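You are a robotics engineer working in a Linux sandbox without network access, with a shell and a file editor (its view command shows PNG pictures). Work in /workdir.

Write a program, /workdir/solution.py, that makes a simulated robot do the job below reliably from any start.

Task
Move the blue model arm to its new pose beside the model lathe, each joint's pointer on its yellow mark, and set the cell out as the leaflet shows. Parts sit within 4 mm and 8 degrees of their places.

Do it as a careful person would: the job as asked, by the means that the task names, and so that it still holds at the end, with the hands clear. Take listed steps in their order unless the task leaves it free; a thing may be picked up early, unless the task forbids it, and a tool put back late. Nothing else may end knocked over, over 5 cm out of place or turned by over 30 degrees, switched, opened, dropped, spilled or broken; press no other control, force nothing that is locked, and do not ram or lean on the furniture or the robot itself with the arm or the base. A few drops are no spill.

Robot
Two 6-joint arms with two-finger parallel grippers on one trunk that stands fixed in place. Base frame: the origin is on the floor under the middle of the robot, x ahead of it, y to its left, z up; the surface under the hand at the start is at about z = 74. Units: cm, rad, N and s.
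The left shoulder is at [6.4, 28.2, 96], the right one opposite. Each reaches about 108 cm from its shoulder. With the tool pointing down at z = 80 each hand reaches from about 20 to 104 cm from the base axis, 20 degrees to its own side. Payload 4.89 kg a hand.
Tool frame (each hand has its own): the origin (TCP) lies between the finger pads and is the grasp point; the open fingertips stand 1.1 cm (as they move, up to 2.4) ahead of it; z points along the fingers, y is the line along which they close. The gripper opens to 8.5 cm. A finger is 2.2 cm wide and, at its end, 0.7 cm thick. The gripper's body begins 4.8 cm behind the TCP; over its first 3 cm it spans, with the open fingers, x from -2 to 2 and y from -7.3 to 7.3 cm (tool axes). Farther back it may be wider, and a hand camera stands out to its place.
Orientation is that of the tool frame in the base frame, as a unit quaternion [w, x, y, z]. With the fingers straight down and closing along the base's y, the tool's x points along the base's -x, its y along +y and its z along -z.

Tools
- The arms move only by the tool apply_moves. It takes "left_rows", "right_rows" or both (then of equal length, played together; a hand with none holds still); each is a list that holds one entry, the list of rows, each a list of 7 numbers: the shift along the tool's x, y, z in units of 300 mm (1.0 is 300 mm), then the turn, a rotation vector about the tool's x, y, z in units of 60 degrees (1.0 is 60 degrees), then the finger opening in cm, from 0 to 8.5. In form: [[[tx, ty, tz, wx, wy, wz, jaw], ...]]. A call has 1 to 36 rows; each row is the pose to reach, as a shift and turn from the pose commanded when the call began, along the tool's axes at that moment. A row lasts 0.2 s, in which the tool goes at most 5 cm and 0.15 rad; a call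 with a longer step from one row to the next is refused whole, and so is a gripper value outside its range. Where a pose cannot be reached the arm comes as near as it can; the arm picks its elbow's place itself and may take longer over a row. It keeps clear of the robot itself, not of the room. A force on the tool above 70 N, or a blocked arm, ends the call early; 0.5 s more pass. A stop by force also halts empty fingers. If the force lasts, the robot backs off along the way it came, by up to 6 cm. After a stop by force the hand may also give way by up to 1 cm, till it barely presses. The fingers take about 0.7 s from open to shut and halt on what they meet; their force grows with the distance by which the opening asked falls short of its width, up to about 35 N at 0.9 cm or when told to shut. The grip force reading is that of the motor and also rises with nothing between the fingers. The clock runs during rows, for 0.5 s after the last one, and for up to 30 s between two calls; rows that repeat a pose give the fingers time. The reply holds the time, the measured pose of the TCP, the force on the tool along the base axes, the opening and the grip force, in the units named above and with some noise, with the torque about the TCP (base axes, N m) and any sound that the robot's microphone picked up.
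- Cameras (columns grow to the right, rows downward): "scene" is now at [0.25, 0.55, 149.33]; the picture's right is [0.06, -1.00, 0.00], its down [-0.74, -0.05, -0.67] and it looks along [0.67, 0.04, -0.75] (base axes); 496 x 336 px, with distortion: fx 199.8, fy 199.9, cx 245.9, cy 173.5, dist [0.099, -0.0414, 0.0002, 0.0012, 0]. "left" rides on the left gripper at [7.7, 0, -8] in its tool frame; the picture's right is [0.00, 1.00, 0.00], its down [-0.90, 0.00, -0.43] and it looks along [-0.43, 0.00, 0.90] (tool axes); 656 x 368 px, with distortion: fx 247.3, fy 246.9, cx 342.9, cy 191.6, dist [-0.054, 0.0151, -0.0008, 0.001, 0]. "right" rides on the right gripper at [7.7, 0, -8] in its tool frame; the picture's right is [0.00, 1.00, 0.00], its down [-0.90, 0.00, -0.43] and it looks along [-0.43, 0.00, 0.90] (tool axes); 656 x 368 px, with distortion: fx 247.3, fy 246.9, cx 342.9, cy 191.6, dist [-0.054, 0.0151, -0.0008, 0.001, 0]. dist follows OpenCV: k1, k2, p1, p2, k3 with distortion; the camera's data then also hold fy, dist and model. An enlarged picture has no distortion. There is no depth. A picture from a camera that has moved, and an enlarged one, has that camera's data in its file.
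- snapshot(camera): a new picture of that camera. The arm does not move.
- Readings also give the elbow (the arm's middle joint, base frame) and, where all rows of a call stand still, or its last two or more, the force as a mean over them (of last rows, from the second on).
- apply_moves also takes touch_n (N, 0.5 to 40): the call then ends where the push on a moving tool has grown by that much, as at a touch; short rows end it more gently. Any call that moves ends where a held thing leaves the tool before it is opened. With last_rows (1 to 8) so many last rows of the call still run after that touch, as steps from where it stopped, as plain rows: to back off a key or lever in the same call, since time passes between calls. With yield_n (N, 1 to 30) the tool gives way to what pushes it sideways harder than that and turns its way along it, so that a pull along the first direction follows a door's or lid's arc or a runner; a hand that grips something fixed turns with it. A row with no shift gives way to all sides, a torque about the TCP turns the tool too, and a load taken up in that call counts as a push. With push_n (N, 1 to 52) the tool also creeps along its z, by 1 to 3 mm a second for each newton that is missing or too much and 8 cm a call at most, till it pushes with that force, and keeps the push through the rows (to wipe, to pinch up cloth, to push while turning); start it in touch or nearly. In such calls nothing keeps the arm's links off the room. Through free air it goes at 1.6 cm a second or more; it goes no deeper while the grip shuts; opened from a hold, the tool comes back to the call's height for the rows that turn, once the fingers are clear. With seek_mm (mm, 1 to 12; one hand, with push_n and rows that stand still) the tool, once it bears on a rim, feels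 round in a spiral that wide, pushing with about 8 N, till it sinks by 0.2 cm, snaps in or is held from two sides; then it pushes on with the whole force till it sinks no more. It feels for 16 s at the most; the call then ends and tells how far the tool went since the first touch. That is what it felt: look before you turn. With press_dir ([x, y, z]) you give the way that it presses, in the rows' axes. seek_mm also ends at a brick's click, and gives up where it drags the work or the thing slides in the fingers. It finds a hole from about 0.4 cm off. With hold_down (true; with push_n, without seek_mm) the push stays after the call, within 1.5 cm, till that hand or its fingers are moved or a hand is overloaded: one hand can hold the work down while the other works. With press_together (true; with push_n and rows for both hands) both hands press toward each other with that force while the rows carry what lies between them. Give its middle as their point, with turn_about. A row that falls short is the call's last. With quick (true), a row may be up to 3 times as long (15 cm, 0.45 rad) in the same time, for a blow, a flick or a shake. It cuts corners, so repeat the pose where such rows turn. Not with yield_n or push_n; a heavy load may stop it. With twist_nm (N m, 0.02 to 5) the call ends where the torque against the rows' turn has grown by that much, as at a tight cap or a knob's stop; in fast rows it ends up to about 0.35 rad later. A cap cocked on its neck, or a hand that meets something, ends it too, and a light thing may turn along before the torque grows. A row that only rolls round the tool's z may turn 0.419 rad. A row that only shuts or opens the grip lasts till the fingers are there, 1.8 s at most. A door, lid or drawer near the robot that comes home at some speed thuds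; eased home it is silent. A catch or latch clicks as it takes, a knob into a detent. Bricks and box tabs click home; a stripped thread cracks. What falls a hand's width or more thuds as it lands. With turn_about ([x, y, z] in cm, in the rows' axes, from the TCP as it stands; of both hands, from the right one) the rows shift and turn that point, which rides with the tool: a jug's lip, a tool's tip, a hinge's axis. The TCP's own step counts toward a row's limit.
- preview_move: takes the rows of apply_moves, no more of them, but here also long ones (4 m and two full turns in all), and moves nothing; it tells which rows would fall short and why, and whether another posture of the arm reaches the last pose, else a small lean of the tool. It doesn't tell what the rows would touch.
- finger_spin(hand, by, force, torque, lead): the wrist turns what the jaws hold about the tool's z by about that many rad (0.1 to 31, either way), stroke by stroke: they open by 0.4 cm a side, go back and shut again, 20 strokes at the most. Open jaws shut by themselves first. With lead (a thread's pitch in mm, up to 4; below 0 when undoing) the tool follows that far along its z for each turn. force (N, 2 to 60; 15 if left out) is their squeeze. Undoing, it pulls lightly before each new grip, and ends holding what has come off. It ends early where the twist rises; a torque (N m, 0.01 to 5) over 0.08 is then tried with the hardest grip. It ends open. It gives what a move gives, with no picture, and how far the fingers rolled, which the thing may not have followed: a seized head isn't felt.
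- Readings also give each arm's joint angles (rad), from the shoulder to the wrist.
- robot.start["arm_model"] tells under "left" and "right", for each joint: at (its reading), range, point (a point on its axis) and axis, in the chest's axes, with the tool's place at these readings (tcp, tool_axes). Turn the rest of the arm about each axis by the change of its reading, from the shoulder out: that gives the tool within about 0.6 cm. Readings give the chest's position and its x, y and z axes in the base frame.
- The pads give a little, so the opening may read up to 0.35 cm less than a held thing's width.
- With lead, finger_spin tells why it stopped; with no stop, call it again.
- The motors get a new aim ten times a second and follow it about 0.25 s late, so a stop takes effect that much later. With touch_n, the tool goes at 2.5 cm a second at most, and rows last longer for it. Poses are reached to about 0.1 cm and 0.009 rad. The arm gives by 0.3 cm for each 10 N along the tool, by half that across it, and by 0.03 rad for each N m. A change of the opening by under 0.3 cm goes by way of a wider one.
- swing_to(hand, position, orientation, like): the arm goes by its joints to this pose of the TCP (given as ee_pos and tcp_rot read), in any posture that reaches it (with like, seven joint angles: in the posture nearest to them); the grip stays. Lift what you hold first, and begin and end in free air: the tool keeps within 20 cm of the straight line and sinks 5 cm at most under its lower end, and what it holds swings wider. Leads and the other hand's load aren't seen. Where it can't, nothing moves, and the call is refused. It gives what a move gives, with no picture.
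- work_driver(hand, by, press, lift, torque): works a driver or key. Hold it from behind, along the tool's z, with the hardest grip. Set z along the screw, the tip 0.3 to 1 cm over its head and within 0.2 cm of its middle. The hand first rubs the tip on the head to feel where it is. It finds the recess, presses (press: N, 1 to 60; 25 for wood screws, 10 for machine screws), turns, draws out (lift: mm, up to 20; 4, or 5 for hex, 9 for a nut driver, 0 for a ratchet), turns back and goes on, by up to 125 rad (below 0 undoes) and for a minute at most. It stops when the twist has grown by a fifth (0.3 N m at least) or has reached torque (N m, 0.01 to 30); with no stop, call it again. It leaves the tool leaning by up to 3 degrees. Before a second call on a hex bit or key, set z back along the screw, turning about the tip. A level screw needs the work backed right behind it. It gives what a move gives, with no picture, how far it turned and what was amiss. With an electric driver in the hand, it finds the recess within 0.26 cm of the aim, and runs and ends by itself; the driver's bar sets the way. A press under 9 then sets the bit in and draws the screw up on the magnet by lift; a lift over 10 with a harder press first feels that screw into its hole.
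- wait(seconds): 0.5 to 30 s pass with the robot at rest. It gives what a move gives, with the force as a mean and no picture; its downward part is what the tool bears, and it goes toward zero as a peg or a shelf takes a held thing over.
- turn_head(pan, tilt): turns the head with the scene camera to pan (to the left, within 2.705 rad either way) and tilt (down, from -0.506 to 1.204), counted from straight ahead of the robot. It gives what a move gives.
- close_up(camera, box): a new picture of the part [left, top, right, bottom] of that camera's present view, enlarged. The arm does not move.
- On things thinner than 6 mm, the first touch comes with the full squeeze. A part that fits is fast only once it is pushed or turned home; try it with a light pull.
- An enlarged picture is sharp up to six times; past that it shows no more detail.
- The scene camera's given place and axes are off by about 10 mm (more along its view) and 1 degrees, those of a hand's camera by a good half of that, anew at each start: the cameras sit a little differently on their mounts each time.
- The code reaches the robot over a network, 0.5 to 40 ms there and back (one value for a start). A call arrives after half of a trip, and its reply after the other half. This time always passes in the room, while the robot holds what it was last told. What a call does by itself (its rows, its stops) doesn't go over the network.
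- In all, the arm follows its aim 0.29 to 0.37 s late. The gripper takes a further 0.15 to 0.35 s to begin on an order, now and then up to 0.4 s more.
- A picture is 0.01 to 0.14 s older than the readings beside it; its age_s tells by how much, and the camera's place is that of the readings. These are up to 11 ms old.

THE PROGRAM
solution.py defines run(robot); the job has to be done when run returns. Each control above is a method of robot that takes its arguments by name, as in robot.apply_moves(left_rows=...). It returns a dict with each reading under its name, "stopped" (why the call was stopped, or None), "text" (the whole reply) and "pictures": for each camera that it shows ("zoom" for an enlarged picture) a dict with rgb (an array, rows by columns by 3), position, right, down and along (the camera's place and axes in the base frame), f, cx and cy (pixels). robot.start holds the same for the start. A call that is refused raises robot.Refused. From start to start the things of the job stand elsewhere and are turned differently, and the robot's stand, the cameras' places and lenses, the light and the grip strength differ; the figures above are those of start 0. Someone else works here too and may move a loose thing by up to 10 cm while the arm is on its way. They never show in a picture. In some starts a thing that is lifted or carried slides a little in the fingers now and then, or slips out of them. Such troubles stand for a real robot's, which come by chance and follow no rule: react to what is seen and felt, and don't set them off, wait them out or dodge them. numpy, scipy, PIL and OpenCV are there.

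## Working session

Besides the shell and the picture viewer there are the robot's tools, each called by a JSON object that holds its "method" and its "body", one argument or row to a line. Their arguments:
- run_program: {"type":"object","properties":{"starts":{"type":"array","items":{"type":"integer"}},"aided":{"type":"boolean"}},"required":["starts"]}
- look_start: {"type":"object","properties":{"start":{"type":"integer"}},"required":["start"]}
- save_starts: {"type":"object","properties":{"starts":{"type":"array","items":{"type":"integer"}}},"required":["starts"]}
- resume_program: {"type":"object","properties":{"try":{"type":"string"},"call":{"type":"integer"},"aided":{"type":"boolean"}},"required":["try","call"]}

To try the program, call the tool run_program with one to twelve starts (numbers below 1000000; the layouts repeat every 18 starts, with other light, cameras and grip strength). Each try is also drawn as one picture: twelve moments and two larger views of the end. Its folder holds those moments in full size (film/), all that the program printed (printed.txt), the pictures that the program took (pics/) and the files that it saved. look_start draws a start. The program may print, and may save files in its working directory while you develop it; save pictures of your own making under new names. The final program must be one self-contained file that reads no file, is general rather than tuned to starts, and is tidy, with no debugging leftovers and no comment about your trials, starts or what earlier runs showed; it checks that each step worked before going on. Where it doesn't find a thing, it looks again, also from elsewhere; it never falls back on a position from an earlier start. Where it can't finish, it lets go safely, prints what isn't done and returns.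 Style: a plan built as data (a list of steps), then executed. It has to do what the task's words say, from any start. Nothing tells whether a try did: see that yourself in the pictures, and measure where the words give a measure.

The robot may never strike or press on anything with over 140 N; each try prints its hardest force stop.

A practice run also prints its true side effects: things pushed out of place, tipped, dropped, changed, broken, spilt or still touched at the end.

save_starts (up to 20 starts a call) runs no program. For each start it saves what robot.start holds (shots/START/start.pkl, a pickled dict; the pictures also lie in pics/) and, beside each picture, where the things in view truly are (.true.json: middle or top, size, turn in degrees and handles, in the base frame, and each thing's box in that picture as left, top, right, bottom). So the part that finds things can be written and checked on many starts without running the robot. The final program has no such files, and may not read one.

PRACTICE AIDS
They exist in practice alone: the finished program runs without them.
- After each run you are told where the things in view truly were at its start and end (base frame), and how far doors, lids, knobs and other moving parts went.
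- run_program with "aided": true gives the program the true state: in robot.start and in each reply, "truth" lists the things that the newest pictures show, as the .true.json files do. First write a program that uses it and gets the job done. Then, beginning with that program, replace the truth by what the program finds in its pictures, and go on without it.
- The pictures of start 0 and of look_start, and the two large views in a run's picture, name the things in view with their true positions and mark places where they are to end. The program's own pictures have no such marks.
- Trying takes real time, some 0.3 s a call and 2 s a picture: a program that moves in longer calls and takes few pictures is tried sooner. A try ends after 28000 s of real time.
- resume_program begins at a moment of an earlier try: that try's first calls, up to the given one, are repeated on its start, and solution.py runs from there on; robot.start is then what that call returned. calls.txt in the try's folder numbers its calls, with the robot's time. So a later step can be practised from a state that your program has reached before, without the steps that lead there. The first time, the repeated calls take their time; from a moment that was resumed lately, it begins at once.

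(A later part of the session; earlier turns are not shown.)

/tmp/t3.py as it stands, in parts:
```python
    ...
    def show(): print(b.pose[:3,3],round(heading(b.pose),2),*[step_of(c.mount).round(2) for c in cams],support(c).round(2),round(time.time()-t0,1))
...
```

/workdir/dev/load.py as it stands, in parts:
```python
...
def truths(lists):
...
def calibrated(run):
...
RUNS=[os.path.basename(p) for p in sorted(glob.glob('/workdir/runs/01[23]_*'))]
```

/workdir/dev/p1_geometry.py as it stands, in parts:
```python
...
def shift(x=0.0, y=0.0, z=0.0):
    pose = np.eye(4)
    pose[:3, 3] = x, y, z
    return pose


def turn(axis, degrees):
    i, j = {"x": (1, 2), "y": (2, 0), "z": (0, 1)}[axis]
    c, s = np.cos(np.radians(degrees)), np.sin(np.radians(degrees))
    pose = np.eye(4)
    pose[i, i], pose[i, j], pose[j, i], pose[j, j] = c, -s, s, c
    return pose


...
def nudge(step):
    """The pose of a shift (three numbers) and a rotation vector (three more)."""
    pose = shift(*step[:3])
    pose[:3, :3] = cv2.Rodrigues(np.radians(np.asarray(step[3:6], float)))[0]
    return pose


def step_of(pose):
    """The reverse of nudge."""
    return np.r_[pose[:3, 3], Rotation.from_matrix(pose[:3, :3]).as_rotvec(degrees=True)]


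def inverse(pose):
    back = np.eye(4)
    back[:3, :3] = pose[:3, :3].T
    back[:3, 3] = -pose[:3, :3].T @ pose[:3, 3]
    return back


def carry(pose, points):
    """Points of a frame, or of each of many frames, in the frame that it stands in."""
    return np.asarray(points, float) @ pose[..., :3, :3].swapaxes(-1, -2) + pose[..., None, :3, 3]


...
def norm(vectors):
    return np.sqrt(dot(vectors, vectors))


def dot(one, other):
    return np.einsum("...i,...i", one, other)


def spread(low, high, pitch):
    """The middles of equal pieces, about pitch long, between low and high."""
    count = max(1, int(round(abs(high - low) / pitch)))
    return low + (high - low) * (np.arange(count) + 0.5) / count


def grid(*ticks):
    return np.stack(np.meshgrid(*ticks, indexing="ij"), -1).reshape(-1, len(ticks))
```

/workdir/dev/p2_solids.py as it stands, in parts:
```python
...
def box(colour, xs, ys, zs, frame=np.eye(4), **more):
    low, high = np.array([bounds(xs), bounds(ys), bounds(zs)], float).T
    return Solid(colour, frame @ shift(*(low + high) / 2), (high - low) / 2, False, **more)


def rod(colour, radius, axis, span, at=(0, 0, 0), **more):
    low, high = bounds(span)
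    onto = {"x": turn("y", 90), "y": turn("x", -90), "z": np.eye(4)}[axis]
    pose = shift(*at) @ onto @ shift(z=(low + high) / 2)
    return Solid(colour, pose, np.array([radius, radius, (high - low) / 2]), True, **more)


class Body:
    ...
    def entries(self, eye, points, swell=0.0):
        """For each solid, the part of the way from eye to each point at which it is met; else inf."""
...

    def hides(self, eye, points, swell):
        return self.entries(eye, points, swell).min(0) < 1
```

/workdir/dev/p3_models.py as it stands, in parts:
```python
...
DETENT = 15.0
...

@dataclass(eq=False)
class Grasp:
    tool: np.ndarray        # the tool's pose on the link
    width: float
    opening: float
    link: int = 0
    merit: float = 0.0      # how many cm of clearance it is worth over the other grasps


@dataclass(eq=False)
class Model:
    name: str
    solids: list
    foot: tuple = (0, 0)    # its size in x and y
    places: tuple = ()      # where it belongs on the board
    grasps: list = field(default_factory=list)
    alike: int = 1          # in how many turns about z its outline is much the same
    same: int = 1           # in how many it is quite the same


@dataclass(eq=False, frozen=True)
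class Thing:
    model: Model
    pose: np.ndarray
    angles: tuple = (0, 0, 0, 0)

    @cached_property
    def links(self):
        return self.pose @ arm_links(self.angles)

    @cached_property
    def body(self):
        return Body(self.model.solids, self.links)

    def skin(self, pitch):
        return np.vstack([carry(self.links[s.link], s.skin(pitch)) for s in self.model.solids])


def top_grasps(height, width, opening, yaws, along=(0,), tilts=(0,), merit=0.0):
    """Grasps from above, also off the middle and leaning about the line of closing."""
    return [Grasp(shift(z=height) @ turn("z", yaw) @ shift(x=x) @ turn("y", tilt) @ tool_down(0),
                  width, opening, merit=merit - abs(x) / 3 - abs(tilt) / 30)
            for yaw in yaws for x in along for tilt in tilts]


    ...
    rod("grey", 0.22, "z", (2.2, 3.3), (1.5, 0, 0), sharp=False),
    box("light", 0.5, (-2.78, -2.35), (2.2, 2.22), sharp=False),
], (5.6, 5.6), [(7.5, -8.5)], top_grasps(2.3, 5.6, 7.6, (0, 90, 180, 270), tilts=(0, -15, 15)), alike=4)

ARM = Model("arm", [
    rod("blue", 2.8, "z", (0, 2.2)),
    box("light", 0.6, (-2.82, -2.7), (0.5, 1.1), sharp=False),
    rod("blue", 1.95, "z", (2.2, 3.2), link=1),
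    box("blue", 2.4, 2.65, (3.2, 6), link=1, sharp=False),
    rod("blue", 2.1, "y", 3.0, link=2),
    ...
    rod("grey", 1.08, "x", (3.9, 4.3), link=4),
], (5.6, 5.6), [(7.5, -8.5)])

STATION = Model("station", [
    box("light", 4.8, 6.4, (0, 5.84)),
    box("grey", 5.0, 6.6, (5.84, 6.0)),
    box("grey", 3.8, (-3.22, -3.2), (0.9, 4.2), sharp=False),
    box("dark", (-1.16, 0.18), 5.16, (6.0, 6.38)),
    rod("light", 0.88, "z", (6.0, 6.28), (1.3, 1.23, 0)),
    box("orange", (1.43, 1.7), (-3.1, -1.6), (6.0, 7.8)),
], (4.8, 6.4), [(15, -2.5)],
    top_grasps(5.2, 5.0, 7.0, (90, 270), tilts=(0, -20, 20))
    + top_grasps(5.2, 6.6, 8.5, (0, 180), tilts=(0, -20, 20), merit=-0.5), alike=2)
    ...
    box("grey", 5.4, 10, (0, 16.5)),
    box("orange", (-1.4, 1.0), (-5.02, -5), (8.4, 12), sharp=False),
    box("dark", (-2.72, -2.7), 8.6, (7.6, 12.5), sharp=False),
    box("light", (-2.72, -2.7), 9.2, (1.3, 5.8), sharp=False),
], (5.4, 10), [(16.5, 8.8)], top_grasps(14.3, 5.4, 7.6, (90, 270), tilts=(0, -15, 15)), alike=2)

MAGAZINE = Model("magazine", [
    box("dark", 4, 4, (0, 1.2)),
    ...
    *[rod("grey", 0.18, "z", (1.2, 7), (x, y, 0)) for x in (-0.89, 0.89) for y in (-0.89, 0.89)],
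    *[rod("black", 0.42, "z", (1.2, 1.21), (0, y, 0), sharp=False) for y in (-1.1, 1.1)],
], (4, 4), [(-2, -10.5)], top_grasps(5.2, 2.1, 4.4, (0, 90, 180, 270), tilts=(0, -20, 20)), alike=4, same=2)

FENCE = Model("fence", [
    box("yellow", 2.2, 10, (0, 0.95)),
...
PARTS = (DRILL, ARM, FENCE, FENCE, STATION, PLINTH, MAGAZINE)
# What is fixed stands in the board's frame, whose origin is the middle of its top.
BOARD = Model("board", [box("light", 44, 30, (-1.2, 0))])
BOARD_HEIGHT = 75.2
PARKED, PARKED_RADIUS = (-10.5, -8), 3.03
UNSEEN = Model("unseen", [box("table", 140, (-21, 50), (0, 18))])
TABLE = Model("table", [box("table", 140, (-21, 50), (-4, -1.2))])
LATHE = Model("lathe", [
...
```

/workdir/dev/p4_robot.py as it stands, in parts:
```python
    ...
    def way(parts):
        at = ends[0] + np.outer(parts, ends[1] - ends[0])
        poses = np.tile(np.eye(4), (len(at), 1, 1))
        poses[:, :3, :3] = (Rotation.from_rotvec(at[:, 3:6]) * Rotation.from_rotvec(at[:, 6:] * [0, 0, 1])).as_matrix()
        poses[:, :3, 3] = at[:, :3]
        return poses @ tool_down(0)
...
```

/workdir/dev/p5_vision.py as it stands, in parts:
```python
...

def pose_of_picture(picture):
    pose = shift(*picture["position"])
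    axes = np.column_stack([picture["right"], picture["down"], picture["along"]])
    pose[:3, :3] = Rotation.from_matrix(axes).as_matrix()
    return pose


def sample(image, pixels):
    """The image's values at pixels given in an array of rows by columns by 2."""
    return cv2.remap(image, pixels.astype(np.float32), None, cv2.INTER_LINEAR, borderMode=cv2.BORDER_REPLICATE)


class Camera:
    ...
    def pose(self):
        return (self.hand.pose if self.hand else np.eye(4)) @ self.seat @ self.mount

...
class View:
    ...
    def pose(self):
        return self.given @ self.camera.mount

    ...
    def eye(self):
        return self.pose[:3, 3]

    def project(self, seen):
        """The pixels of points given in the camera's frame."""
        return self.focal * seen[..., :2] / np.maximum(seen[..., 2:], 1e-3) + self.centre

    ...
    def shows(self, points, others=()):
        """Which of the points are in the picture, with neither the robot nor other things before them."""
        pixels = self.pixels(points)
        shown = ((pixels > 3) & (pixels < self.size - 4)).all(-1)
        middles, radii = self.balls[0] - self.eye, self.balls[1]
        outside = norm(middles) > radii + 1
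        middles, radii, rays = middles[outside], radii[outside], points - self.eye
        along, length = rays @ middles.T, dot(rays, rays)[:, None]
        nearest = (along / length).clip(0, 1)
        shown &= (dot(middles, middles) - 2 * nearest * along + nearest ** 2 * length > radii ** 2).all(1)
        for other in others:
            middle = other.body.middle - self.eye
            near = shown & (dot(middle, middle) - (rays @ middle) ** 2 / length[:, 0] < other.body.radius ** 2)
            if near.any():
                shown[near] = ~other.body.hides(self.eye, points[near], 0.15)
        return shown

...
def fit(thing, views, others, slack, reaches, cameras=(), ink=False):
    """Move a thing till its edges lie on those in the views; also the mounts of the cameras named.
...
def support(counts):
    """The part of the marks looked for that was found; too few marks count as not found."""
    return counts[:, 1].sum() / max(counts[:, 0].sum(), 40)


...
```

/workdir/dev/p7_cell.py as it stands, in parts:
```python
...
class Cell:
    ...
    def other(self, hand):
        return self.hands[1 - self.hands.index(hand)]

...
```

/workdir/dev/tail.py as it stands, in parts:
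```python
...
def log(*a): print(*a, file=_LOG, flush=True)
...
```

View /tmp/m.png

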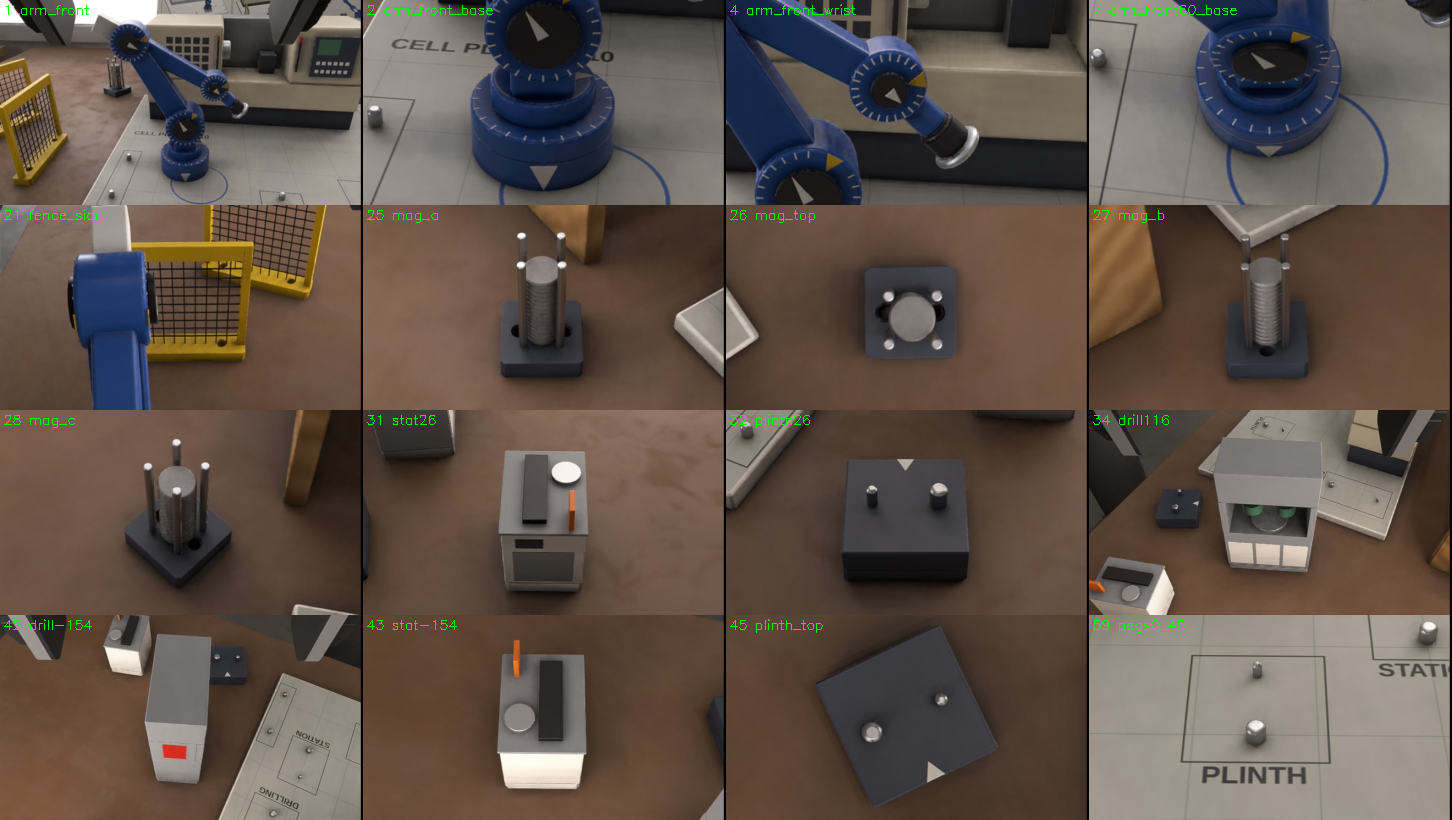

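```bash
cd /workdir; python3 - <<'E'
import re
p='dev/p3_models.py'; s=open(p).read()
s=s.replace('''@dataclass(eq=False)
class Model:
    name: str
    solids: list
    foot: tuple = (0, 0)    # its size in x and y
    places: tuple = ()      # where it belongs on the board
    grasps: list = field(default_factory=list)
''','''@dataclass(eq=False)
class Sign:
    """A mark that tells how a thing is turned: a point on it, one beside it, and how their tones differ."""
    on: tuple
    beside: tuple
    differs: np.ndarray
    link: int = 0


BRIGHTER, DARKER = np.array([1.1, 1.1, 1.1]), np.array([-2.5, -2.5, -2.5])
REDDER = np.array([3.0, 0, -3.0])


@dataclass(eq=False)
class Model:
    name: str
    solids: list
    foot: tuple = (0, 0)    # its size in x and y
    places: tuple = ()      # where it belongs on the board
    signs: list = field(default_factory=list)
    grasps: list = field(default_factory=list)
''')
s=s.replace('''    box("light", 0.5, (-2.78, -2.35), (2.2, 2.22), sharp=False),
], (5.6, 5.6), [(7.5, -8.5)], top_grasps(2.3, 5.6, 7.6, (0, 90, 180, 270), tilts=(0, -15, 15)), alike=4)''',
'''], (5.6, 5.6), [(7.5, -8.5)], [Sign((0, -2.52, 2.2), (x, -2.4, 2.2), BRIGHTER) for x in (-1, 1)],
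    top_grasps(2.3, 5.6, 7.6, (0, 90, 180, 270), tilts=(0, -15, 15)), alike=4)''')
s=s.replace('''    box("light", 0.6, (-2.82, -2.7), (0.5, 1.1), sharp=False),
''','')
s=s.replace('''], (5.6, 5.6), [(7.5, -8.5)])

STATION''','''], (5.6, 5.6), [(7.5, -8.5)], [Sign((0, -2.8, 0.85), (x, -2.62, 0.85), REDDER) for x in (-1, 1)])

STATION''')
s=s.replace('''], (4.8, 6.4), [(15, -2.5)],
''','''], (4.8, 6.4), [(15, -2.5)], [Sign((x, -2.35, 7.2), (1.3, -0.6, 6.0), REDDER) for x in (1.43, 1.7)],
''')
s=s.replace('''    box("orange", (-1.4, 1.0), (-5.02, -5), (8.4, 12), sharp=False),
''','')
s=s.replace('''], (5.4, 10), [(16.5, 8.8)], top_grasps''','''], (5.4, 10), [(16.5, 8.8)],
    [Sign((-0.2, -5, 10.2), (-0.2, -5, 14), REDDER), Sign((-2.72, 0, 11.6), (-2.72, 0, 14.5), DARKER / 2)],
    top_grasps''')
s=s.replace('''    *[rod("black", 0.42, "z", (1.2, 1.21), (0, y, 0), sharp=False) for y in (-1.1, 1.1)],
], (4, 4), [(-2, -10.5)], top_grasps''','''], (4, 4), [(-2, -10.5)],
    [Sign((0, y, 1.2), (x, 1.2 * y, 1.2), DARKER) for y in (-1.25, 1.25) for x in (-0.8, 0.8)],
    top_grasps''')
s=s.replace('BOARD = Model("board", [box("light", 44, 30, (-1.2, 0))])','BOARD = Model("board", [box("board", 44, 30, (-1.2, 0))])')
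s=s.replace('''box("table", 140, (-21, 50), (0, 18))''','''box("table", 130, (-22, 50), (0, 18))''').replace('''box("table", 140, (-21, 50), (-4, -1.2))''','''box("table", 130, (-22, 50), (-4, -1.2))''')
s=s.replace('''    box("orange", (1.43, 1.7)''','''    box("yellow", (1.43, 1.7)''')
open(p,'w').write(s)
E
cat > dev/p6_finding.py <<'E'

# ---------------------------------------------------------------- finding things by their colours

# A tone's three shades: how much redder than blue, less green than both, and brighter it is than the board.
SHADES = np.float32([[1, 0, -1], [0.5, -1, 0.5], [1 / 3, 1 / 3, 1 / 3]]).T
COLOURS = {     # the shades of each colour, and how far they stray
    "table": ((0.30, 0.035, -0.50), (0.06, 0.025, 0.22)),
    "board": ((0.00, 0.00, -0.05), (0.03, 0.015, 0.17)),
    "light": ((0.03, 0.00, -0.25), (0.06, 0.02, 0.35)),
    "grey": ((-0.03, 0.01, -0.55), (0.06, 0.02, 0.33)),
    "dark": ((-0.12, 0.04, -0.85), (0.09, 0.03, 0.33)),
    "blue": ((-0.72, 0.08, -0.75), (0.25, 0.05, 0.36)),
    "yellow": ((1.05, -0.33, -0.45), (0.35, 0.17, 0.36)),
}
FOLDED = (0, -30, 60, 15)   # the joint angles from which the search for the model arm sets out


class Sight:
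    """How strongly each pixel of a view speaks for each colour, against what is known to lie there."""
    PITCH = 3

    def __init__(self, view, ground, others):
        self.view = view
        shades = (view.tone[::self.PITCH, ::self.PITCH] - view.camera.white) @ SHADES
        shape = shades.shape[:2]
        likely = np.array([-3 * np.log1p((((shades - mean) / stray) ** 2).sum(-1) / 4) - np.log(stray).sum()
                           for mean, stray in COLOURS.values()])
        pixels = self.PITCH * grid(*map(np.arange, shape))[:, ::-1]
        far = carry(view.pose, 200 * np.c_[(pixels - view.centre) / view.focal, np.ones(len(pixels))])
        parts = np.array([thing.body.reached(view.eye, far) for thing in (*ground, *others)])
        first, part = parts.argmin(0).reshape(shape), parts.min(0).clip(max=1)
        backdrop = likely[:5].max(0)
        for i, thing in enumerate(ground):
            here = (first == i) & (part < 1).reshape(shape)
            backdrop[here] = likely[list(COLOURS).index(thing.model.name)][here]
        free = view.shows(view.eye + part[:, None] * (far - view.eye))
        self.odds = (likely - backdrop).clip(-2, 2)
        self.depth = np.where(free, 200 * part + 1, 0).reshape(shape)

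    def at(self, seen, colours):
        """The odds for these colours at points in the camera's frame, and which of the points show."""
        pixels = (self.view.project(seen) / self.PITCH + 0.5).astype(int)
        row, column = pixels[..., 1].clip(0, len(self.depth) - 1), pixels[..., 0].clip(0, len(self.depth[0]) - 1)
        shown = (self.depth[row, column] > seen[..., 2]) & (seen[..., 2] > 1)
        return self.odds[colours, row, column] * shown, shown


def facets(thing, eye):
    """Points evenly spread over what the eye sees of a thing: points, colours, links and the area of each."""
    body = thing.body
    ticks = spread(-1.1 * body.radius, 1.1 * body.radius, np.clip(body.radius / 11, 0.3, 0.8))
    plane = np.linalg.svd([body.middle - eye])[2][1:]
    rays = body.middle - eye + grid(ticks, ticks) @ turn("z", 27)[:2, :2] @ plane
    parts = body.entries(eye, eye + rays)
    hit = np.isfinite(parts.min(0))
    solids = np.array([(list(COLOURS).index(solid.colour), solid.link) for solid in thing.model.solids])
    colours, links = solids[parts.argmin(0)[hit]].T
    return eye + parts.min(0)[hit, None] * rays[hit], colours, links, (ticks[1] - ticks[0]) ** 2


def likeness(thing, sights, variants):
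    """For each variant of the thing's link poses, the summed odds for it and the area on which they rest."""
    moves = variants @ np.linalg.inv(thing.links)
    sums = np.zeros((2, len(variants)))
    for sight in sights:
        points, colours, links, area = facets(thing, sight.view.eye)
        for link in np.unique(links):
            seen = carry(inverse(sight.view.pose) @ moves[:, link], points[links == link])
            sums += area * np.sum(sight.at(seen, colours[links == link]), -1)
    return sums


def sweep(thing, sights, spots):
    """The thing standing upright on the best of some spots that lie close together, and the odds for it."""
    middle = spots.mean(0)
    sights = [sight for sight in sights if sight.view.shows(spots[::7] + [0, 0, 2]).any()]
    best = (-np.inf, thing)
    for yaw in range(0, 360 // thing.model.alike, 15):
        trial = replace(thing, pose=shift(*middle) @ turn("z", yaw))
        variants = np.tile(trial.links, (len(spots), 1, 1, 1))
        variants[:, :, :3, 3] += (spots - middle)[:, None]
        odds = likeness(trial, sights, variants)[0]
        if odds.max() > best[0]:
            best = (odds.max(), replace(thing, pose=variants[odds.argmax(), 0]))
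    return best


def varied(thing, step):
    """The thing after a shift (three numbers), a turn (three) and a move of its joints (four)."""
    return replace(thing, pose=thing.pose @ nudge(step), angles=thing.angles + step[6:10])


def polish(thing, sights, slack):
    """Move a thing, by about slack, to where the colours bear it out best."""
    slack = np.r_[slack, np.zeros(10 - len(slack))]
    chance = np.random.default_rng(0)
    for scale in np.geomspace(1, 0.2, 6):
        steps = scale * slack * chance.normal(size=(30 * np.count_nonzero(slack), 10))
        odds = likeness(thing, sights, np.array([varied(thing, step).links for step in steps]))[0]
        thing = varied(thing, steps[np.argsort(-odds)[:6]].mean(0))
    return thing


def testimony(thing, signs, views, others):
    """For each view and sign, 1 if the sign is there, -1 if it is not, and 0 if its place does not show."""
    points = np.array([carry(thing.links[sign.link], [sign.on, sign.beside]) for sign in signs]).reshape(-1, 3)
    votes = []
    for view in views:
        shown = view.shows(points, others) & ~thing.body.hides(view.eye, points + 0.005 * (view.eye - points), -0.03)
        tones = sample(view.tone, view.pixels(points)[None])[0]
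        contrast = dot(tones[::2] - tones[1::2], np.array([sign.differs for sign in signs]))
        votes.append((contrast - 1).clip(-1, 1) * shown[::2] * shown[1::2])
    return np.array(votes)


def face(thing, views, others):
    """The thing turned as its signs tell, and by how many votes that beats the next best way."""
    model = thing.model
    if model is ARM:
        ways = [varied(thing, DETENT * k * np.array([0, 0, 0, 0, 0, 1, -1, 0, 0, 0])) for k in range(-11, 12)]
    else:
        ways = [replace(thing, pose=thing.pose @ turn("z", 360 * k / model.alike))
                for k in range(model.alike // model.same)]
    if len(ways) == 1:
        return thing, np.inf
    votes = np.array([testimony(way, model.signs, views, others).sum() for way in ways])
    return ways[votes.argmax()], votes.max() - np.sort(votes)[-2]
E
python3 - <<'E'
p='/workdir/dev/p2_solids.py'; s=open(p).read()
s=s.replace('''    def hides(self, eye, points, swell):
        return self.entries(eye, points, swell).min(0) < 1
''','''    def reached(self, eye, points, swell=0.0):
        """The part of the way from eye to each point at which the body is met; else inf."""
        rays, middle = points - eye, self.middle - eye
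        near = dot(middle, middle) - (rays @ middle) ** 2 / dot(rays, rays) < (self.radius + 0.5) ** 2
        parts = np.full(len(points), np.inf)
        parts[near] = self.entries(eye, points[near], swell).min(0)
        return parts

    def hides(self, eye, points, swell):
        return self.reached(eye, points, swell) < 1
''')
open(p,'w').write(s)
p='/workdir/dev/p5_vision.py'; s=open(p).read()
s=s.replace('''            middle = other.body.middle - self.eye
            near = shown & (dot(middle, middle) - (rays @ middle) ** 2 / length[:, 0] < other.body.radius ** 2)
            if near.any():
                shown[near] = ~other.body.hides(self.eye, points[near], 0.15)
''','''            shown[shown] = ~other.body.hides(self.eye, points[shown], 0.15)
''')
open(p,'w').write(s)
E
cat >> dev/load.py <<'E'
def whiten(cell,views):
    pts=carry(cell.board,grid(spread(-21,21,1),spread(-14,2,1),[0]))
    for c in [cell.scene,*cell.cameras.values()]:
        c.white=np.median(np.vstack([sample(v.tone,v.pixels(pts)[None])[0][v.shows(pts,cell.fixed)] for v in views if v.camera is c]),0)
def spots(cell,xs,ys):
    g=grid(xs,ys,[-1.2]); g[(np.abs(g[:,0])<22)&(np.abs(g[:,1])<15),2]=0
    g=carry(cell.board,g); ok=np.ones(len(g),bool)
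    for t in cell.fixed: ok&=~t.body.hides(g[0]+[0,0,1e4],g+[0,0,.5],1.0)
    return g[ok]
def err(t,T):
    best=None
    for u in T:
        if u.model is t.model:
            for k in range(t.model.same):
                s=step_of(inverse(u.pose@turn('z',360*k/t.model.same))@t.pose); s[:2]=(t.pose-u.pose)[:2,3]
                if best is None or norm(s[:3])+abs(s[5])/100<norm(best[:3])+abs(best[5])/100: best=np.r_[s,(np.array(t.angles)-u.angles)]
    return best if t.model is ARM or best is None else best[:6]
E
cat > /tmp/a2.py <<'E'
exec(open('/workdir/dev/load.py').read())
np.set_printoptions(precision=2)
for run in [RUNS[int(a)] for a in sys.argv[1:]]:
    cell,views=calibrated(run); whiten(cell,views); T=truths([v.truth for v in views]); found=[]; print(run)
    for m in PARTS:
        t0=time.time(); others=cell.fixed+found
        sights=[Sight(v,cell.ground,others) for v in views]; t1=time.time()
        seed=Thing(m,np.eye(4),np.array(FOLDED)*(m is ARM)); res=[]
        for x,y in grid(np.arange(-60,60,24),[-20,4]):
            sp=spots(cell,x+np.arange(0,24,1.5),y+np.arange(0,24,1.5))
            if len(sp): res.append(sweep(seed,sights,sp))
        res.sort(key=lambda r:-r[0]); t=res[0][1]; t2=time.time(); e0=err(t,T)
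        t=polish(t,sights,[1,1,.3,5,5,6,0,3,3,5] if m is ARM else [.8,.8,0,0,0,6]); e1=err(t,T); o=likeness(t,sights,t.links[None])[:,0]
        t,c=fit(t,views,others,[1,1,.5,5,5,5,0,5,5,8] if m is ARM else [1,1,0,0,0,6],[.8,.5,.3,.2])
        t,sure=face(t,views,others); found.append(t)
        print(f' {m.name:8} {res[0][0]:5.0f} {res[1][0]:5.0f} fill {o[0]/o[1]:.2f} sup {support(c):.2f} sure {sure:.1f}',e0[:2],e1[:2],err(t,T),f'{t1-t0:.1f} {t2-t1:.1f} {time.time()-t2:.1f}')
E
OMP_NUM_THREADS=1 python3 /tmp/a2.py 0 5
```

```text
012_start0
 drill     1979  1727 fill 1.84 sup 0.82 sure 11.0 [-0.76  0.59] [0.19 0.15] [0.16 0.1  0.   0.   0.   0.08] 2.0 8.0 0.5
 arm       1086  1055 fill 1.69 sup 0.63 sure 2.6 [0.43 1.29] [0.28 0.25] [ 0.14  0.16  0.08 -0.08  0.05  0.47  0.    0.13 -0.21  0.91] 2.1 17.4 1.9
 fence      394   362 fill 1.74 sup 0.57 sure inf [0.52 0.39] [0.08 0.34] [0.11 0.26 0.   0.   0.   0.08] 2.9 3.7 0.6
 fence      363   362 fill 1.75 sup 0.00 sure inf [0.52 0.39] [0.11 0.32] [0.11 0.32 0.   0.   0.   0.02] 2.6 3.7 0.4
 station    411   349 fill 1.58 sup 0.55 sure 14.1 [0.44 0.49] [0.31 0.21] [0.19 0.05 0.   0.   0.   0.58] 2.5 4.9 0.8
 plinth     659    37 fill 1.90 sup 0.81 sure 33.2 [0.14 0.19] [0.11 0.14] [ 0.15  0.14  0.    0.    0.   -0.21] 2.2 2.3 0.6
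 magazine   137     0 fill 1.30 sup 0.72 sure 8.2 [-0.18  0.4 ] [0.31 0.22] [0.29 0.19 0.   0.   0.   0.24] 2.2 1.8 0.7
013_start24
 drill     1723   354 fill 1.83 sup 0.86 sure 10.5 [-0.01 -0.44] [ 0.05 -0.07] [0.   0.02 0.   0.   0.   0.4 ] 2.8 7.6 0.8
 arm        688   123 fill 1.53 sup 0.61 sure 11.8 [-2.78  0.06] [-0.16 -0.01] [ 0.01  0.06  0.08 -0.04 -0.25 -1.14  0.2   0.07 -0.81  2.75] 3.3 17.4 2.2
 fence      350   282 fill 1.69 sup 0.79 sure inf [0.28 0.06] [-0.05  0.07] [-0.11  0.16  0.    0.    0.    0.69] 6.6 2.9 0.7
 fence      322   282 fill 1.67 sup 0.00 sure inf [0.28 0.06] [0.03 0.14] [0.03 0.14 0.   0.   0.   1.61] 3.3 3.6 0.5
 station    326   262 fill 1.61 sup 0.85 sure 8.9 [ 0.99 -0.64] [-0.04  0.19] [ 0.08  0.1   0.    0.    0.   -0.14] 3.2 5.7 1.0
 plinth     229     0 fill 1.90 sup 0.84 sure 19.1 [-0.51  0.66] [-0.03  0.13] [0.03 0.07 0.   0.   0.   0.03] 3.5 2.3 0.5
 magazine   103     0 fill 1.26 sup 0.68 sure 11.9 [-0.52 -0.74] [-0.23 -0.09] [-0.19  0.03  0.    0.    0.    0.88] 2.1 1.6 0.6
```

```bash
cd /workdir; python3 - <<'E'
p='/workdir/dev/p6_finding.py'; s=open(p).read()
a=s.index('class Sight:'); b=s.index('def facets(')
s=s[:a]+'''def palette(model):
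    return [list(COLOURS).index(solid.colour) for solid in model.solids]


class Sight:
    """How strongly each pixel of a view speaks for each colour, against what is known to lie there."""

    def __init__(self, view, ground, others):
        self.view = view
        shades = (view.tone[::LATTICE, ::LATTICE] - view.camera.white) @ SHADES
        likely = np.array([np.log((1 + norm((shades - mean) / stray) ** 2 / 4) ** -3 / np.prod(stray))
                           for mean, stray in COLOURS.values()])
        ends, free = view.lattice
        parts = np.array([thing.body.reached(view.eye, ends) for thing in (*ground, *others)])
        parts = parts.reshape(-1, *shades.shape[:2])
        backdrop = likely[:5].max(0)
        for thing, here in zip((*ground, *others), (parts == parts.min(0)) & (parts < 1)):
            known = likely[:, here][palette(thing.model)].max(0)
            backdrop[here] = known if thing in ground else np.maximum(known, backdrop[here])
        self.odds = (likely - backdrop).clip(-2, 2)
        self.depth = np.pad((FAR * parts.min(0).clip(max=1) + 1)[1:-1, 1:-1], 1) * free.reshape(backdrop.shape)

    def at(self, seen, colours):
        """The odds for these colours at points in the camera's frame, and which of the points show."""
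        pixels = (self.view.project(seen) / LATTICE + 0.5).astype(int)
        row, column = pixels[..., 1].clip(0, len(self.depth) - 1), pixels[..., 0].clip(0, len(self.depth[0]) - 1)
        shown = (self.depth[row, column] > seen[..., 2]) & (seen[..., 2] > 1)
        return self.odds[colours, row, column] * shown, shown


'''+s[b:]
s=s.replace('''    solids = np.array([(list(COLOURS).index(solid.colour), solid.link) for solid in thing.model.solids])
    colours, links = solids[parts.argmin(0)[hit]].T
''','''    colours, links = np.array([palette(thing.model), [s.link for s in thing.model.solids]])[:, parts.argmin(0)[hit]]
''')
s=s.replace('''    middle = spots.mean(0)
    sights = [sight for sight in sights if sight.view.shows(spots[::7] + [0, 0, 2]).any()]
    best = (-np.inf, thing)
''','''    best = (0.0, None)
    colours = np.unique(palette(thing.model))[:, None]
    feet = [sight.at(carry(inverse(sight.view.pose), spots + [0, 0, 0.6]), colours)[0].max(0) for sight in sights]
    spots = spots[np.sum(feet, 0) > 0]
    if not len(spots):
        return best
    middle = spots.mean(0)
''')
open(p,'w').write(s)
p='/workdir/dev/p5_vision.py'; s=open(p).read()
s=s.replace('''def pose_of_picture(picture):''','''LATTICE, FAR = 3, 200.0     # the pitch in pixels of the rays cast through a picture, and their depth


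def pose_of_picture(picture):''')
s=s.replace('''    def project(self, seen):''','''    @cached_property
    def lattice(self):
        """The far ends of rays all over the picture, and which of them pass the robot."""
        pixels = grid(*[np.arange(0, size, LATTICE) for size in self.size[::-1]])[:, ::-1]
        ends = carry(self.pose, FAR * np.c_[(pixels - self.centre) / self.focal, np.ones(len(pixels))])
        return ends, self.shows(ends)

    def project(self, seen):''')
open(p,'w').write(s)
E
sed -i 's/res\[1\]\[0\]:5.0f}/res[1][0]:5.0f}/' /tmp/a2.py; (OMP_NUM_THREADS=1 python3 /tmp/a2.py 0 1 2 3 4 5 > /tmp/o1 2>&1 &  OMP_NUM_THREADS=1 python3 /tmp/a2.py 6 7 8 9 10 11 >/tmp/o2 2>&1; wait); cat /tmp/o1 /tmp/o2 | cut -c1-170
```

```text
012_start0
 drill     1996  1727 fill 1.83 sup 0.82 sure 11.0 [-0.76  0.59] [0.17 0.15] [0.16 0.1  0.   0.   0.   0.08] 2.7 2.7 0.7
 arm       1163  1128 fill 1.70 sup 0.61 sure 2.2 [ 0.43 -0.21] [0.29 0.23] [ 0.15  0.16  0.07 -0.13 -0.08  0.67  0.    0.33 -0.04  6.31] 0.6 16.0 2.5
 fence      382   373 fill 1.73 sup 0.57 sure inf [0.52 0.39] [0.09 0.36] [0.11 0.26 0.   0.   0.   0.08] 0.9 1.0 0.7
 fence      349     0 fill 1.58 sup 0.63 sure inf [1.02 0.69] [0.15 0.3 ] [0.15 0.18 0.   0.   0.   0.56] 0.8 1.0 0.8
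 station    419   364 fill 1.61 sup 0.54 sure 14.1 [0.44 0.49] [0.17 0.1 ] [0.19 0.05 0.   0.   0.   0.73] 0.8 2.7 1.0
 plinth     655    42 fill 1.91 sup 0.81 sure 33.2 [0.14 0.19] [0.13 0.16] [ 0.15  0.14  0.    0.    0.   -0.2 ] 0.7 0.6 0.5
 magazine   139     0 fill 1.29 sup 0.72 sure 8.3 [-0.18  0.4 ] [0.33 0.13] [ 0.29  0.19  0.    0.    0.   -0.17] 0.7 0.9 0.9
012_start5
 drill     2035  1445 fill 1.84 sup 0.72 sure 5.7 [ 0.69 -0.29] [0.08 0.16] [ 0.12  0.1   0.    0.    0.   -0.22] 6.0 3.4 0.8
 arm        646     0 fill 1.39 sup 0.61 sure 0.7 [ 0.71 -0.29] [0.22 0.2 ] [  0.16   0.19   0.03  -0.16  -0.32  30.41 -30.     0.34  -0.22  -0.21] 0.7 19.7 2.4
 fence      272   182 fill 1.60 sup 0.62 sure inf [1.11 0.61] [0.1  0.14] [0.11 0.11 0.   0.   0.   0.25] 0.8 0.9 0.9
 fence      242   171 fill 1.74 sup 0.66 sure inf [-0.49 -0.39] [-0.03  0.15] [0.09 0.13 0.   0.   0.   0.32] 0.8 0.5 0.8
 station    523   273 fill 1.78 sup 0.79 sure 13.7 [ 0.49 -0.09] [0.09 0.03] [ 0.06  0.09  0.    0.    0.   -0.38] 0.7 2.2 0.8
 plinth     546    56 fill 1.83 sup 0.77 sure 32.0 [-0.11 -0.39] [0.12 0.05] [0.13 0.04 0.   0.   0.   0.06] 0.8 0.3 0.6
 magazine   167     0 fill 1.33 sup 0.69 sure 28.6 [-0.49 -0.39] [-0.09  0.11] [0.12 0.13 0.   0.   0.   0.88] 0.7 0.4 1.0
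013_start19
 drill     1068   514 fill 1.75 sup 0.65 sure 3.6 [0.27 0.68] [0.18 0.05] [ 0.12  0.02  0.    0.    0.   -0.07] 3.8 2.7 0.8
 arm        916   537 fill 1.58 sup 0.67 sure 3.8 [ 0.6  -0.35] [0.19 0.12] [ 0.1   0.18  0.01 -0.06  0.21  0.35  0.   -0.39 -0.31  0.24] 0.5 13.9 1.7
 fence      341   222 fill 1.69 sup 0.76 sure inf [0.57 0.37] [0.3 0.2] [ 0.15  0.18  0.    0.    0.   -0.04] 0.7 0.5 0.5
 fence      222     0 fill 1.59 sup 0.78 sure inf [-0.74  0.75] [0.1  0.25] [ 0.09  0.23  0.    0.    0.   -0.18] 0.7 0.4 0.6
 station    351   214 fill 1.52 sup 0.80 sure 16.8 [0.66 0.26] [0.1  0.05] [0.09 0.01 0.   0.   0.   0.49] 0.9 2.0 0.9
 plinth     513    14 fill 1.83 sup 0.76 sure 35.3 [0.55 0.07] [0.12 0.06] [ 0.19  0.11  0.    0.    0.   -0.45] 1.0 0.4 0.5
 magazine   125     0 fill 1.53 sup 0.78 sure 18.3 [-0.43 -0.16] [0.18 0.14] [0.11 0.12 0.   0.   0.   0.16] 0.8 0.4 0.7
013_start20
 drill     1236   939 fill 1.69 sup 0.87 sure 7.9 [-0.48  0.3 ] [0.23 0.17] [ 0.1   0.02  0.    0.    0.   -0.17] 2.1 2.1 0.5
 arm        941     0 fill 1.50 sup 0.67 sure 0.1 [-0.54  0.27] [ 0.02 -0.1 ] [ -0.07   0.01   0.04   0.08  -0.31 -44.93  45.     0.57  -0.69   2.56] 0.5 13.5 2.0
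 fence      260   234 fill 1.68 sup 0.72 sure inf [ 0.22 -0.51] [-0.07  0.01] [-0.   -0.06  0.    0.    0.    0.22] 0.7 0.6 0.6
 fence      234     0 fill 1.87 sup 0.73 sure inf [ 0.   -0.43] [0.02 0.09] [-0.08  0.01  0.    0.    0.    0.13] 0.7 0.2 0.5
 station    403   172 fill 1.81 sup 0.85 sure 10.5 [ 0.32 -0.14] [ 0.04 -0.09] [ 0.05 -0.08  0.    0.    0.   -0.08] 0.7 2.0 0.7
 plinth     460     0 fill 1.84 sup 0.85 sure 31.1 [0.   0.48] [-0.02 -0.01] [ 0.02  0.    0.    0.    0.   -0.26] 0.8 0.6 0.5
 magazine   114     0 fill 1.08 sup 0.76 sure 14.9 [-0.18  0.3 ] [-0.17 -0.02] [-0.1  -0.04  0.    0.    0.    0.18] 0.8 0.6 0.7
013_start21
 drill     1405  1250 fill 1.86 sup 0.88 sure 5.8 [-0.52 -0.23] [-0.    0.09] [ 0.02  0.02  0.    0.    0.   -0.51] 2.1 2.3 0.5
 arm        562     0 fill 1.72 sup 0.56 sure 0.7 [0.44 0.77] [ 0.37 -0.02] [ 0.18  0.03 -0.09  0.87  0.52  0.55  0.    3.48  2.48 10.76] 0.5 13.9 1.8
 fence      297   237 fill 1.71 sup 0.67 sure inf [0.65 0.37] [0.04 0.12] [-0.05  0.12  0.    0.    0.    0.49] 0.7 0.7 0.7
 fence      228     0 fill 1.73 sup 0.74 sure inf [ 0.64 -0.41] [0.05 0.13] [0.04 0.13 0.   0.   0.   0.1 ] 0.7 0.4 0.7
 station    317   205 fill 1.63 sup 0.59 sure 10.2 [-0.03  0.68] [-0.01  0.05] [ 0.03 -0.02  0.    0.    0.    0.18] 0.7 2.7 0.7
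 plinth     397    24 fill 1.89 sup 0.84 sure 20.3 [-0.32  0.09] [-0.01  0.04] [ 0.05 -0.03  0.    0.    0.   -0.22] 0.6 0.5 0.5
 magazine   101     0 fill 1.61 sup 0.76 sure 13.5 [0.65 0.3 ] [0.04 0.22] [0.05 0.16 0.   0.   0.   0.41] 0.7 0.7 0.9
013_start24
 drill     1814   298 fill 1.83 sup 0.86 sure 10.5 [-0.01 -0.44] [ 0.01 -0.12] [0.   0.02 0.   0.   0.   0.4 ] 2.3 2.3 0.5
 arm        716   163 fill 1.46 sup 0.61 sure 11.8 [-2.78  0.06] [-0.21  0.05] [ 0.    0.06  0.07  0.01 -0.27 -1.14  0.2   0.13 -0.92  3.26] 0.5 16.3 1.7
 fence      332   256 fill 1.69 sup 0.79 sure inf [0.28 0.06] [-0.05  0.07] [-0.11  0.16  0.    0.    0.    0.69] 0.7 0.6 0.6
 fence      237     0 fill 1.54 sup 0.76 sure inf [-0.22 -0.44] [-0.19  0.04] [-0.12  0.07  0.    0.    0.    0.18] 0.8 0.4 0.6
 station    325   245 fill 1.61 sup 0.85 sure 8.9 [-0.51  0.86] [-0.01  0.18] [ 0.08  0.1   0.    0.    0.   -0.12] 0.8 2.2 0.8
 plinth     243     0 fill 1.90 sup 0.84 sure 19.1 [-0.51  0.66] [-0.03  0.13] [0.03 0.07 0.   0.   0.   0.03] 1.0 0.7 0.7
 magazine    97     0 fill 1.31 sup 0.71 sure 14.0 [-0.52 -0.74] [-0.22  0.02] [-0.19  0.03  0.    0.    0.    1.19] 0.9 0.6 0.7
013_start25
 drill     1203   915 fill 1.81 sup 0.74 sure 7.3 [ 0.05 -0.34] [ 0.01 -0.14] [ 0.11 -0.12  0.    0.    0.   -0.44] 2.9 2.9 0.7
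 arm        407   179 fill 1.77 sup 0.69 sure 1.5 [-0.35  0.5 ] [0.03 0.12] [ 0.21  0.05  0.06 -0.05 -0.27  0.03  0.    0.25 -0.2   1.98] 0.8 16.6 2.1
 fence      395   269 fill 1.68 sup 0.71 sure inf [ 0.54 -0.21] [0.22 0.08] [ 0.24  0.06  0.    0.    0.   -0.31] 0.8 0.7 0.8
 fence      269    12 fill 1.70 sup 0.67 sure inf [0.65 0.36] [0.27 0.03] [ 0.21 -0.02  0.    0.    0.    0.22] 0.7 0.8 0.7
 station    311   184 fill 1.69 sup 0.55 sure 7.1 [0.44 0.49] [0.18 0.01] [ 0.12 -0.    0.    0.    0.    0.4 ] 0.8 2.5 1.0
 plinth     399    28 fill 1.84 sup 0.86 sure 26.0 [-0.04  0.58] [ 0.07 -0.07] [ 0.1  -0.08  0.    0.    0.   -0.48] 0.9 0.6 0.8
 magazine   145     0 fill 1.12 sup 0.43 sure 6.0 [1.04 0.06] [ 0.09 -0.03] [ 0.1   0.03  0.    0.    0.   46.84] 0.9 0.7 1.0
013_start27
 drill     1497   195 fill 1.79 sup 0.74 sure 8.4 [0.13 0.44] [-0.19 -0.05] [-0.06 -0.1   0.    0.    0.    0.18] 4.4 2.2 0.6
 arm        903     0 fill 1.45 sup 0.63 sure 2.0 [ 0.2 -0.5] [-0.1 -0.2] [-0.13 -0.12  0.09 -0.36  0.38  0.03  0.   -0.67  0.41 -0.53] 0.6 18.5 2.3
 fence      288   211 fill 1.63 sup 0.72 sure inf [-0.98 -0.41] [ 0.12 -0.  ] [-0.11 -0.12  0.    0.    0.   -0.65] 0.9 1.0 0.7
 fence      192     3 fill 1.62 sup 0.66 sure inf [ 0.36 -0.62] [ 0.09 -0.04] [ 0.07 -0.14  0.    0.    0.   -0.7 ] 0.9 0.5 0.8
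 station    480   125 fill 1.65 sup 0.57 sure 10.1 [ 0.53 -0.82] [-0.07 -0.15] [-0.06 -0.09  0.    0.    0.   -0.15] 1.0 2.6 0.8
 plinth     272    38 fill 1.84 sup 0.75 sure 11.7 [0.08 0.19] [-0.1  -0.07] [-0.12  0.    0.    0.    0.    0.18] 1.1 0.4 0.7
 magazine   132     0 fill 1.41 sup 0.62 sure 5.9 [0.72 0.51] [0.02 0.21] [-0.16 -0.03  0.    0.    0.   -0.62] 1.2 0.5 0.8
013_start29
 drill      651   171 fill 1.40 sup 0.85 sure 4.7 [ 1.01 -0.42] [0.12 0.25] [0.08 0.11 0.   0.   0.   0.05] 4.0 2.5 0.8
 arm        626     0 fill 1.34 sup 0.67 sure 0.5 [ 0.53 -0.3 ] [0.18 0.02] [   0.08    0.18    0.03    0.21   -0.06  119.46 -120.     -0.16   -0.24    0.76] 0.6 15.8 1.8
 fence      476   337 fill 1.69 sup 0.72 sure inf [-0.23  0.3 ] [0.11 0.2 ] [0.04 0.21 0.   0.   0.   0.02] 0.7 0.6 0.6
 fence      222     0 fill 1.80 sup 0.77 sure inf [0.88 0.01] [0.14 0.16] [0.03 0.15 0.   0.   0.   0.44] 0.7 0.5 0.7
 station    359   143 fill 1.63 sup 0.60 sure 10.5 [0.61 0.71] [0.09 0.19] [0.06 0.03 0.   0.   0.   0.19] 0.8 1.9 0.7
 plinth     266     0 fill 1.87 sup 0.80 sure 19.7 [0.4  0.21] [-0.01  0.08] [ 0.02  0.05  0.    0.    0.   -0.75] 0.7 0.5 0.4
 magazine   107     0 fill 1.11 sup 0.75 sure 13.8 [-0.42  0.09] [0.08 0.17] [ 0.02  0.2   0.    0.    0.   -0.3 ] 0.7 0.7 0.7
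013_start30
 drill     1903   701 fill 1.85 sup 0.85 sure 9.5 [0.28 0.21] [ 0.08 -0.05] [ 0.01 -0.12  0.    0.    0.    0.15] 2.0 1.8 0.5
 arm        826   311 fill 1.71 sup 0.60 sure 4.1 [0.81 0.43] [-0.07 -0.04] [-0.02  0.03  0.05 -0.07  0.67 -0.25  0.   -0.5   0.24 -1.08] 0.5 11.8 1.8
 fence      301   147 fill 1.51 sup 0.67 sure inf [0.92 0.11] [ 0.09 -0.1 ] [ 0.13 -0.11  0.    0.    0.   -0.62] 0.8 0.4 0.5
 fence      147     0 fill 1.78 sup 0.71 sure inf [-0.77  0.63] [ 0.15 -0.  ] [ 0.17 -0.11  0.    0.    0.   -0.11] 0.7 0.4 0.7
 station    506     0 fill 1.68 sup 0.58 sure 15.5 [ 0.18 -0.07] [-0.04  0.02] [-0.05 -0.07  0.    0.    0.    0.01] 0.9 1.7 0.6
 plinth     507    54 fill 1.92 sup 0.84 sure 21.6 [ 0.18 -0.08] [ 0.   -0.13] [ 0.   -0.11  0.    0.    0.    0.45] 0.7 0.4 0.5
 magazine   152     0 fill 1.69 sup 0.74 sure 17.9 [-0.18  0.33] [-0.   -0.04] [ 0.06 -0.09  0.    0.    0.   -0.75] 0.8 0.6 0.9
013_start32
 drill     1346  1089 fill 1.81 sup 0.81 sure 4.2 [-0.04 -0.22] [-0.02  0.04] [-0.    0.03  0.    0.    0.   -0.58] 2.3 2.4 0.5
 arm        529   481 fill 1.31 sup 0.65 sure 0.6 [-0.85  0.58] [-0.    0.07] [  0.04   0.04   0.05  -0.63  -0.44  75.03 -75.     0.95  -0.65   0.86] 0.5 15.7 2.4
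 fence      179   176 fill 1.44 sup 0.62 sure inf [-0.25 -0.62] [0.05 0.06] [0.04 0.08 0.   0.   0.   1.  ] 0.9 0.5 0.8
 fence      181     0 fill 1.29 sup 0.56 sure inf [ 0.25 -0.72] [-0.23  0.11] [-0.3  -0.03  0.    0.    0.    0.35] 0.9 0.3 0.7
 station    412   123 fill 1.75 sup 0.85 sure 15.1 [-0.44 -0.52] [-0.06 -0.08] [ 0.01 -0.    0.    0.    0.   -0.4 ] 0.8 1.9 0.8
 plinth     253     0 fill 1.86 sup 0.81 sure 19.2 [ 0.46 -0.52] [-0.02 -0.04] [ 0.04 -0.01  0.    0.    0.    0.84] 0.8 0.5 0.6
 magazine   106     0 fill 1.24 sup 0.65 sure 13.3 [-0.45  0.18] [-0.03  0.08] [0.   0.03 0.   0.   0.   0.63] 1.0 0.8 1.0
013_start35
 drill     1177   808 fill 1.72 sup 0.84 sure 6.9 [ 0.49 -0.68] [0.13 0.12] [ 0.12  0.08  0.    0.    0.   -0.41] 2.4 1.6 0.5
 arm        744     0 fill 1.53 sup 0.66 sure 0.6 [ 0.2  -0.58] [0.37 0.05] [ 0.18  0.07 -0.02 -0.1  -0.03  0.42  0.    0.13  0.09  0.34] 0.5 10.4 1.9
 fence      453   315 fill 1.68 sup 0.75 sure inf [0.5  0.52] [0.27 0.12] [ 0.27  0.13  0.    0.    0.   -0.2 ] 0.7 0.7 0.6
 fence      164     0 fill 1.65 sup 0.73 sure inf [ 0.   -0.38] [0.33 0.1 ] [ 0.25  0.12  0.    0.    0.   -0.22] 0.7 0.2 0.5
 station    402   109 fill 1.59 sup 0.55 sure 10.8 [0.4  0.62] [ 0.2  -0.02] [ 0.14 -0.    0.    0.    0.   -0.84] 0.7 1.3 1.0
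 plinth     225     0 fill 1.88 sup 0.76 sure 19.5 [-0.21 -0.68] [0.18 0.08] [ 0.15  0.08  0.    0.    0.   -0.47] 1.0 0.5 0.5
 magazine   104     0 fill 1.27 sup 0.76 sure 14.4 [ 0.6  -0.38] [0.19 0.22] [0.25 0.2  0.   0.   0.   0.53] 0.9 0.6 0.8
```

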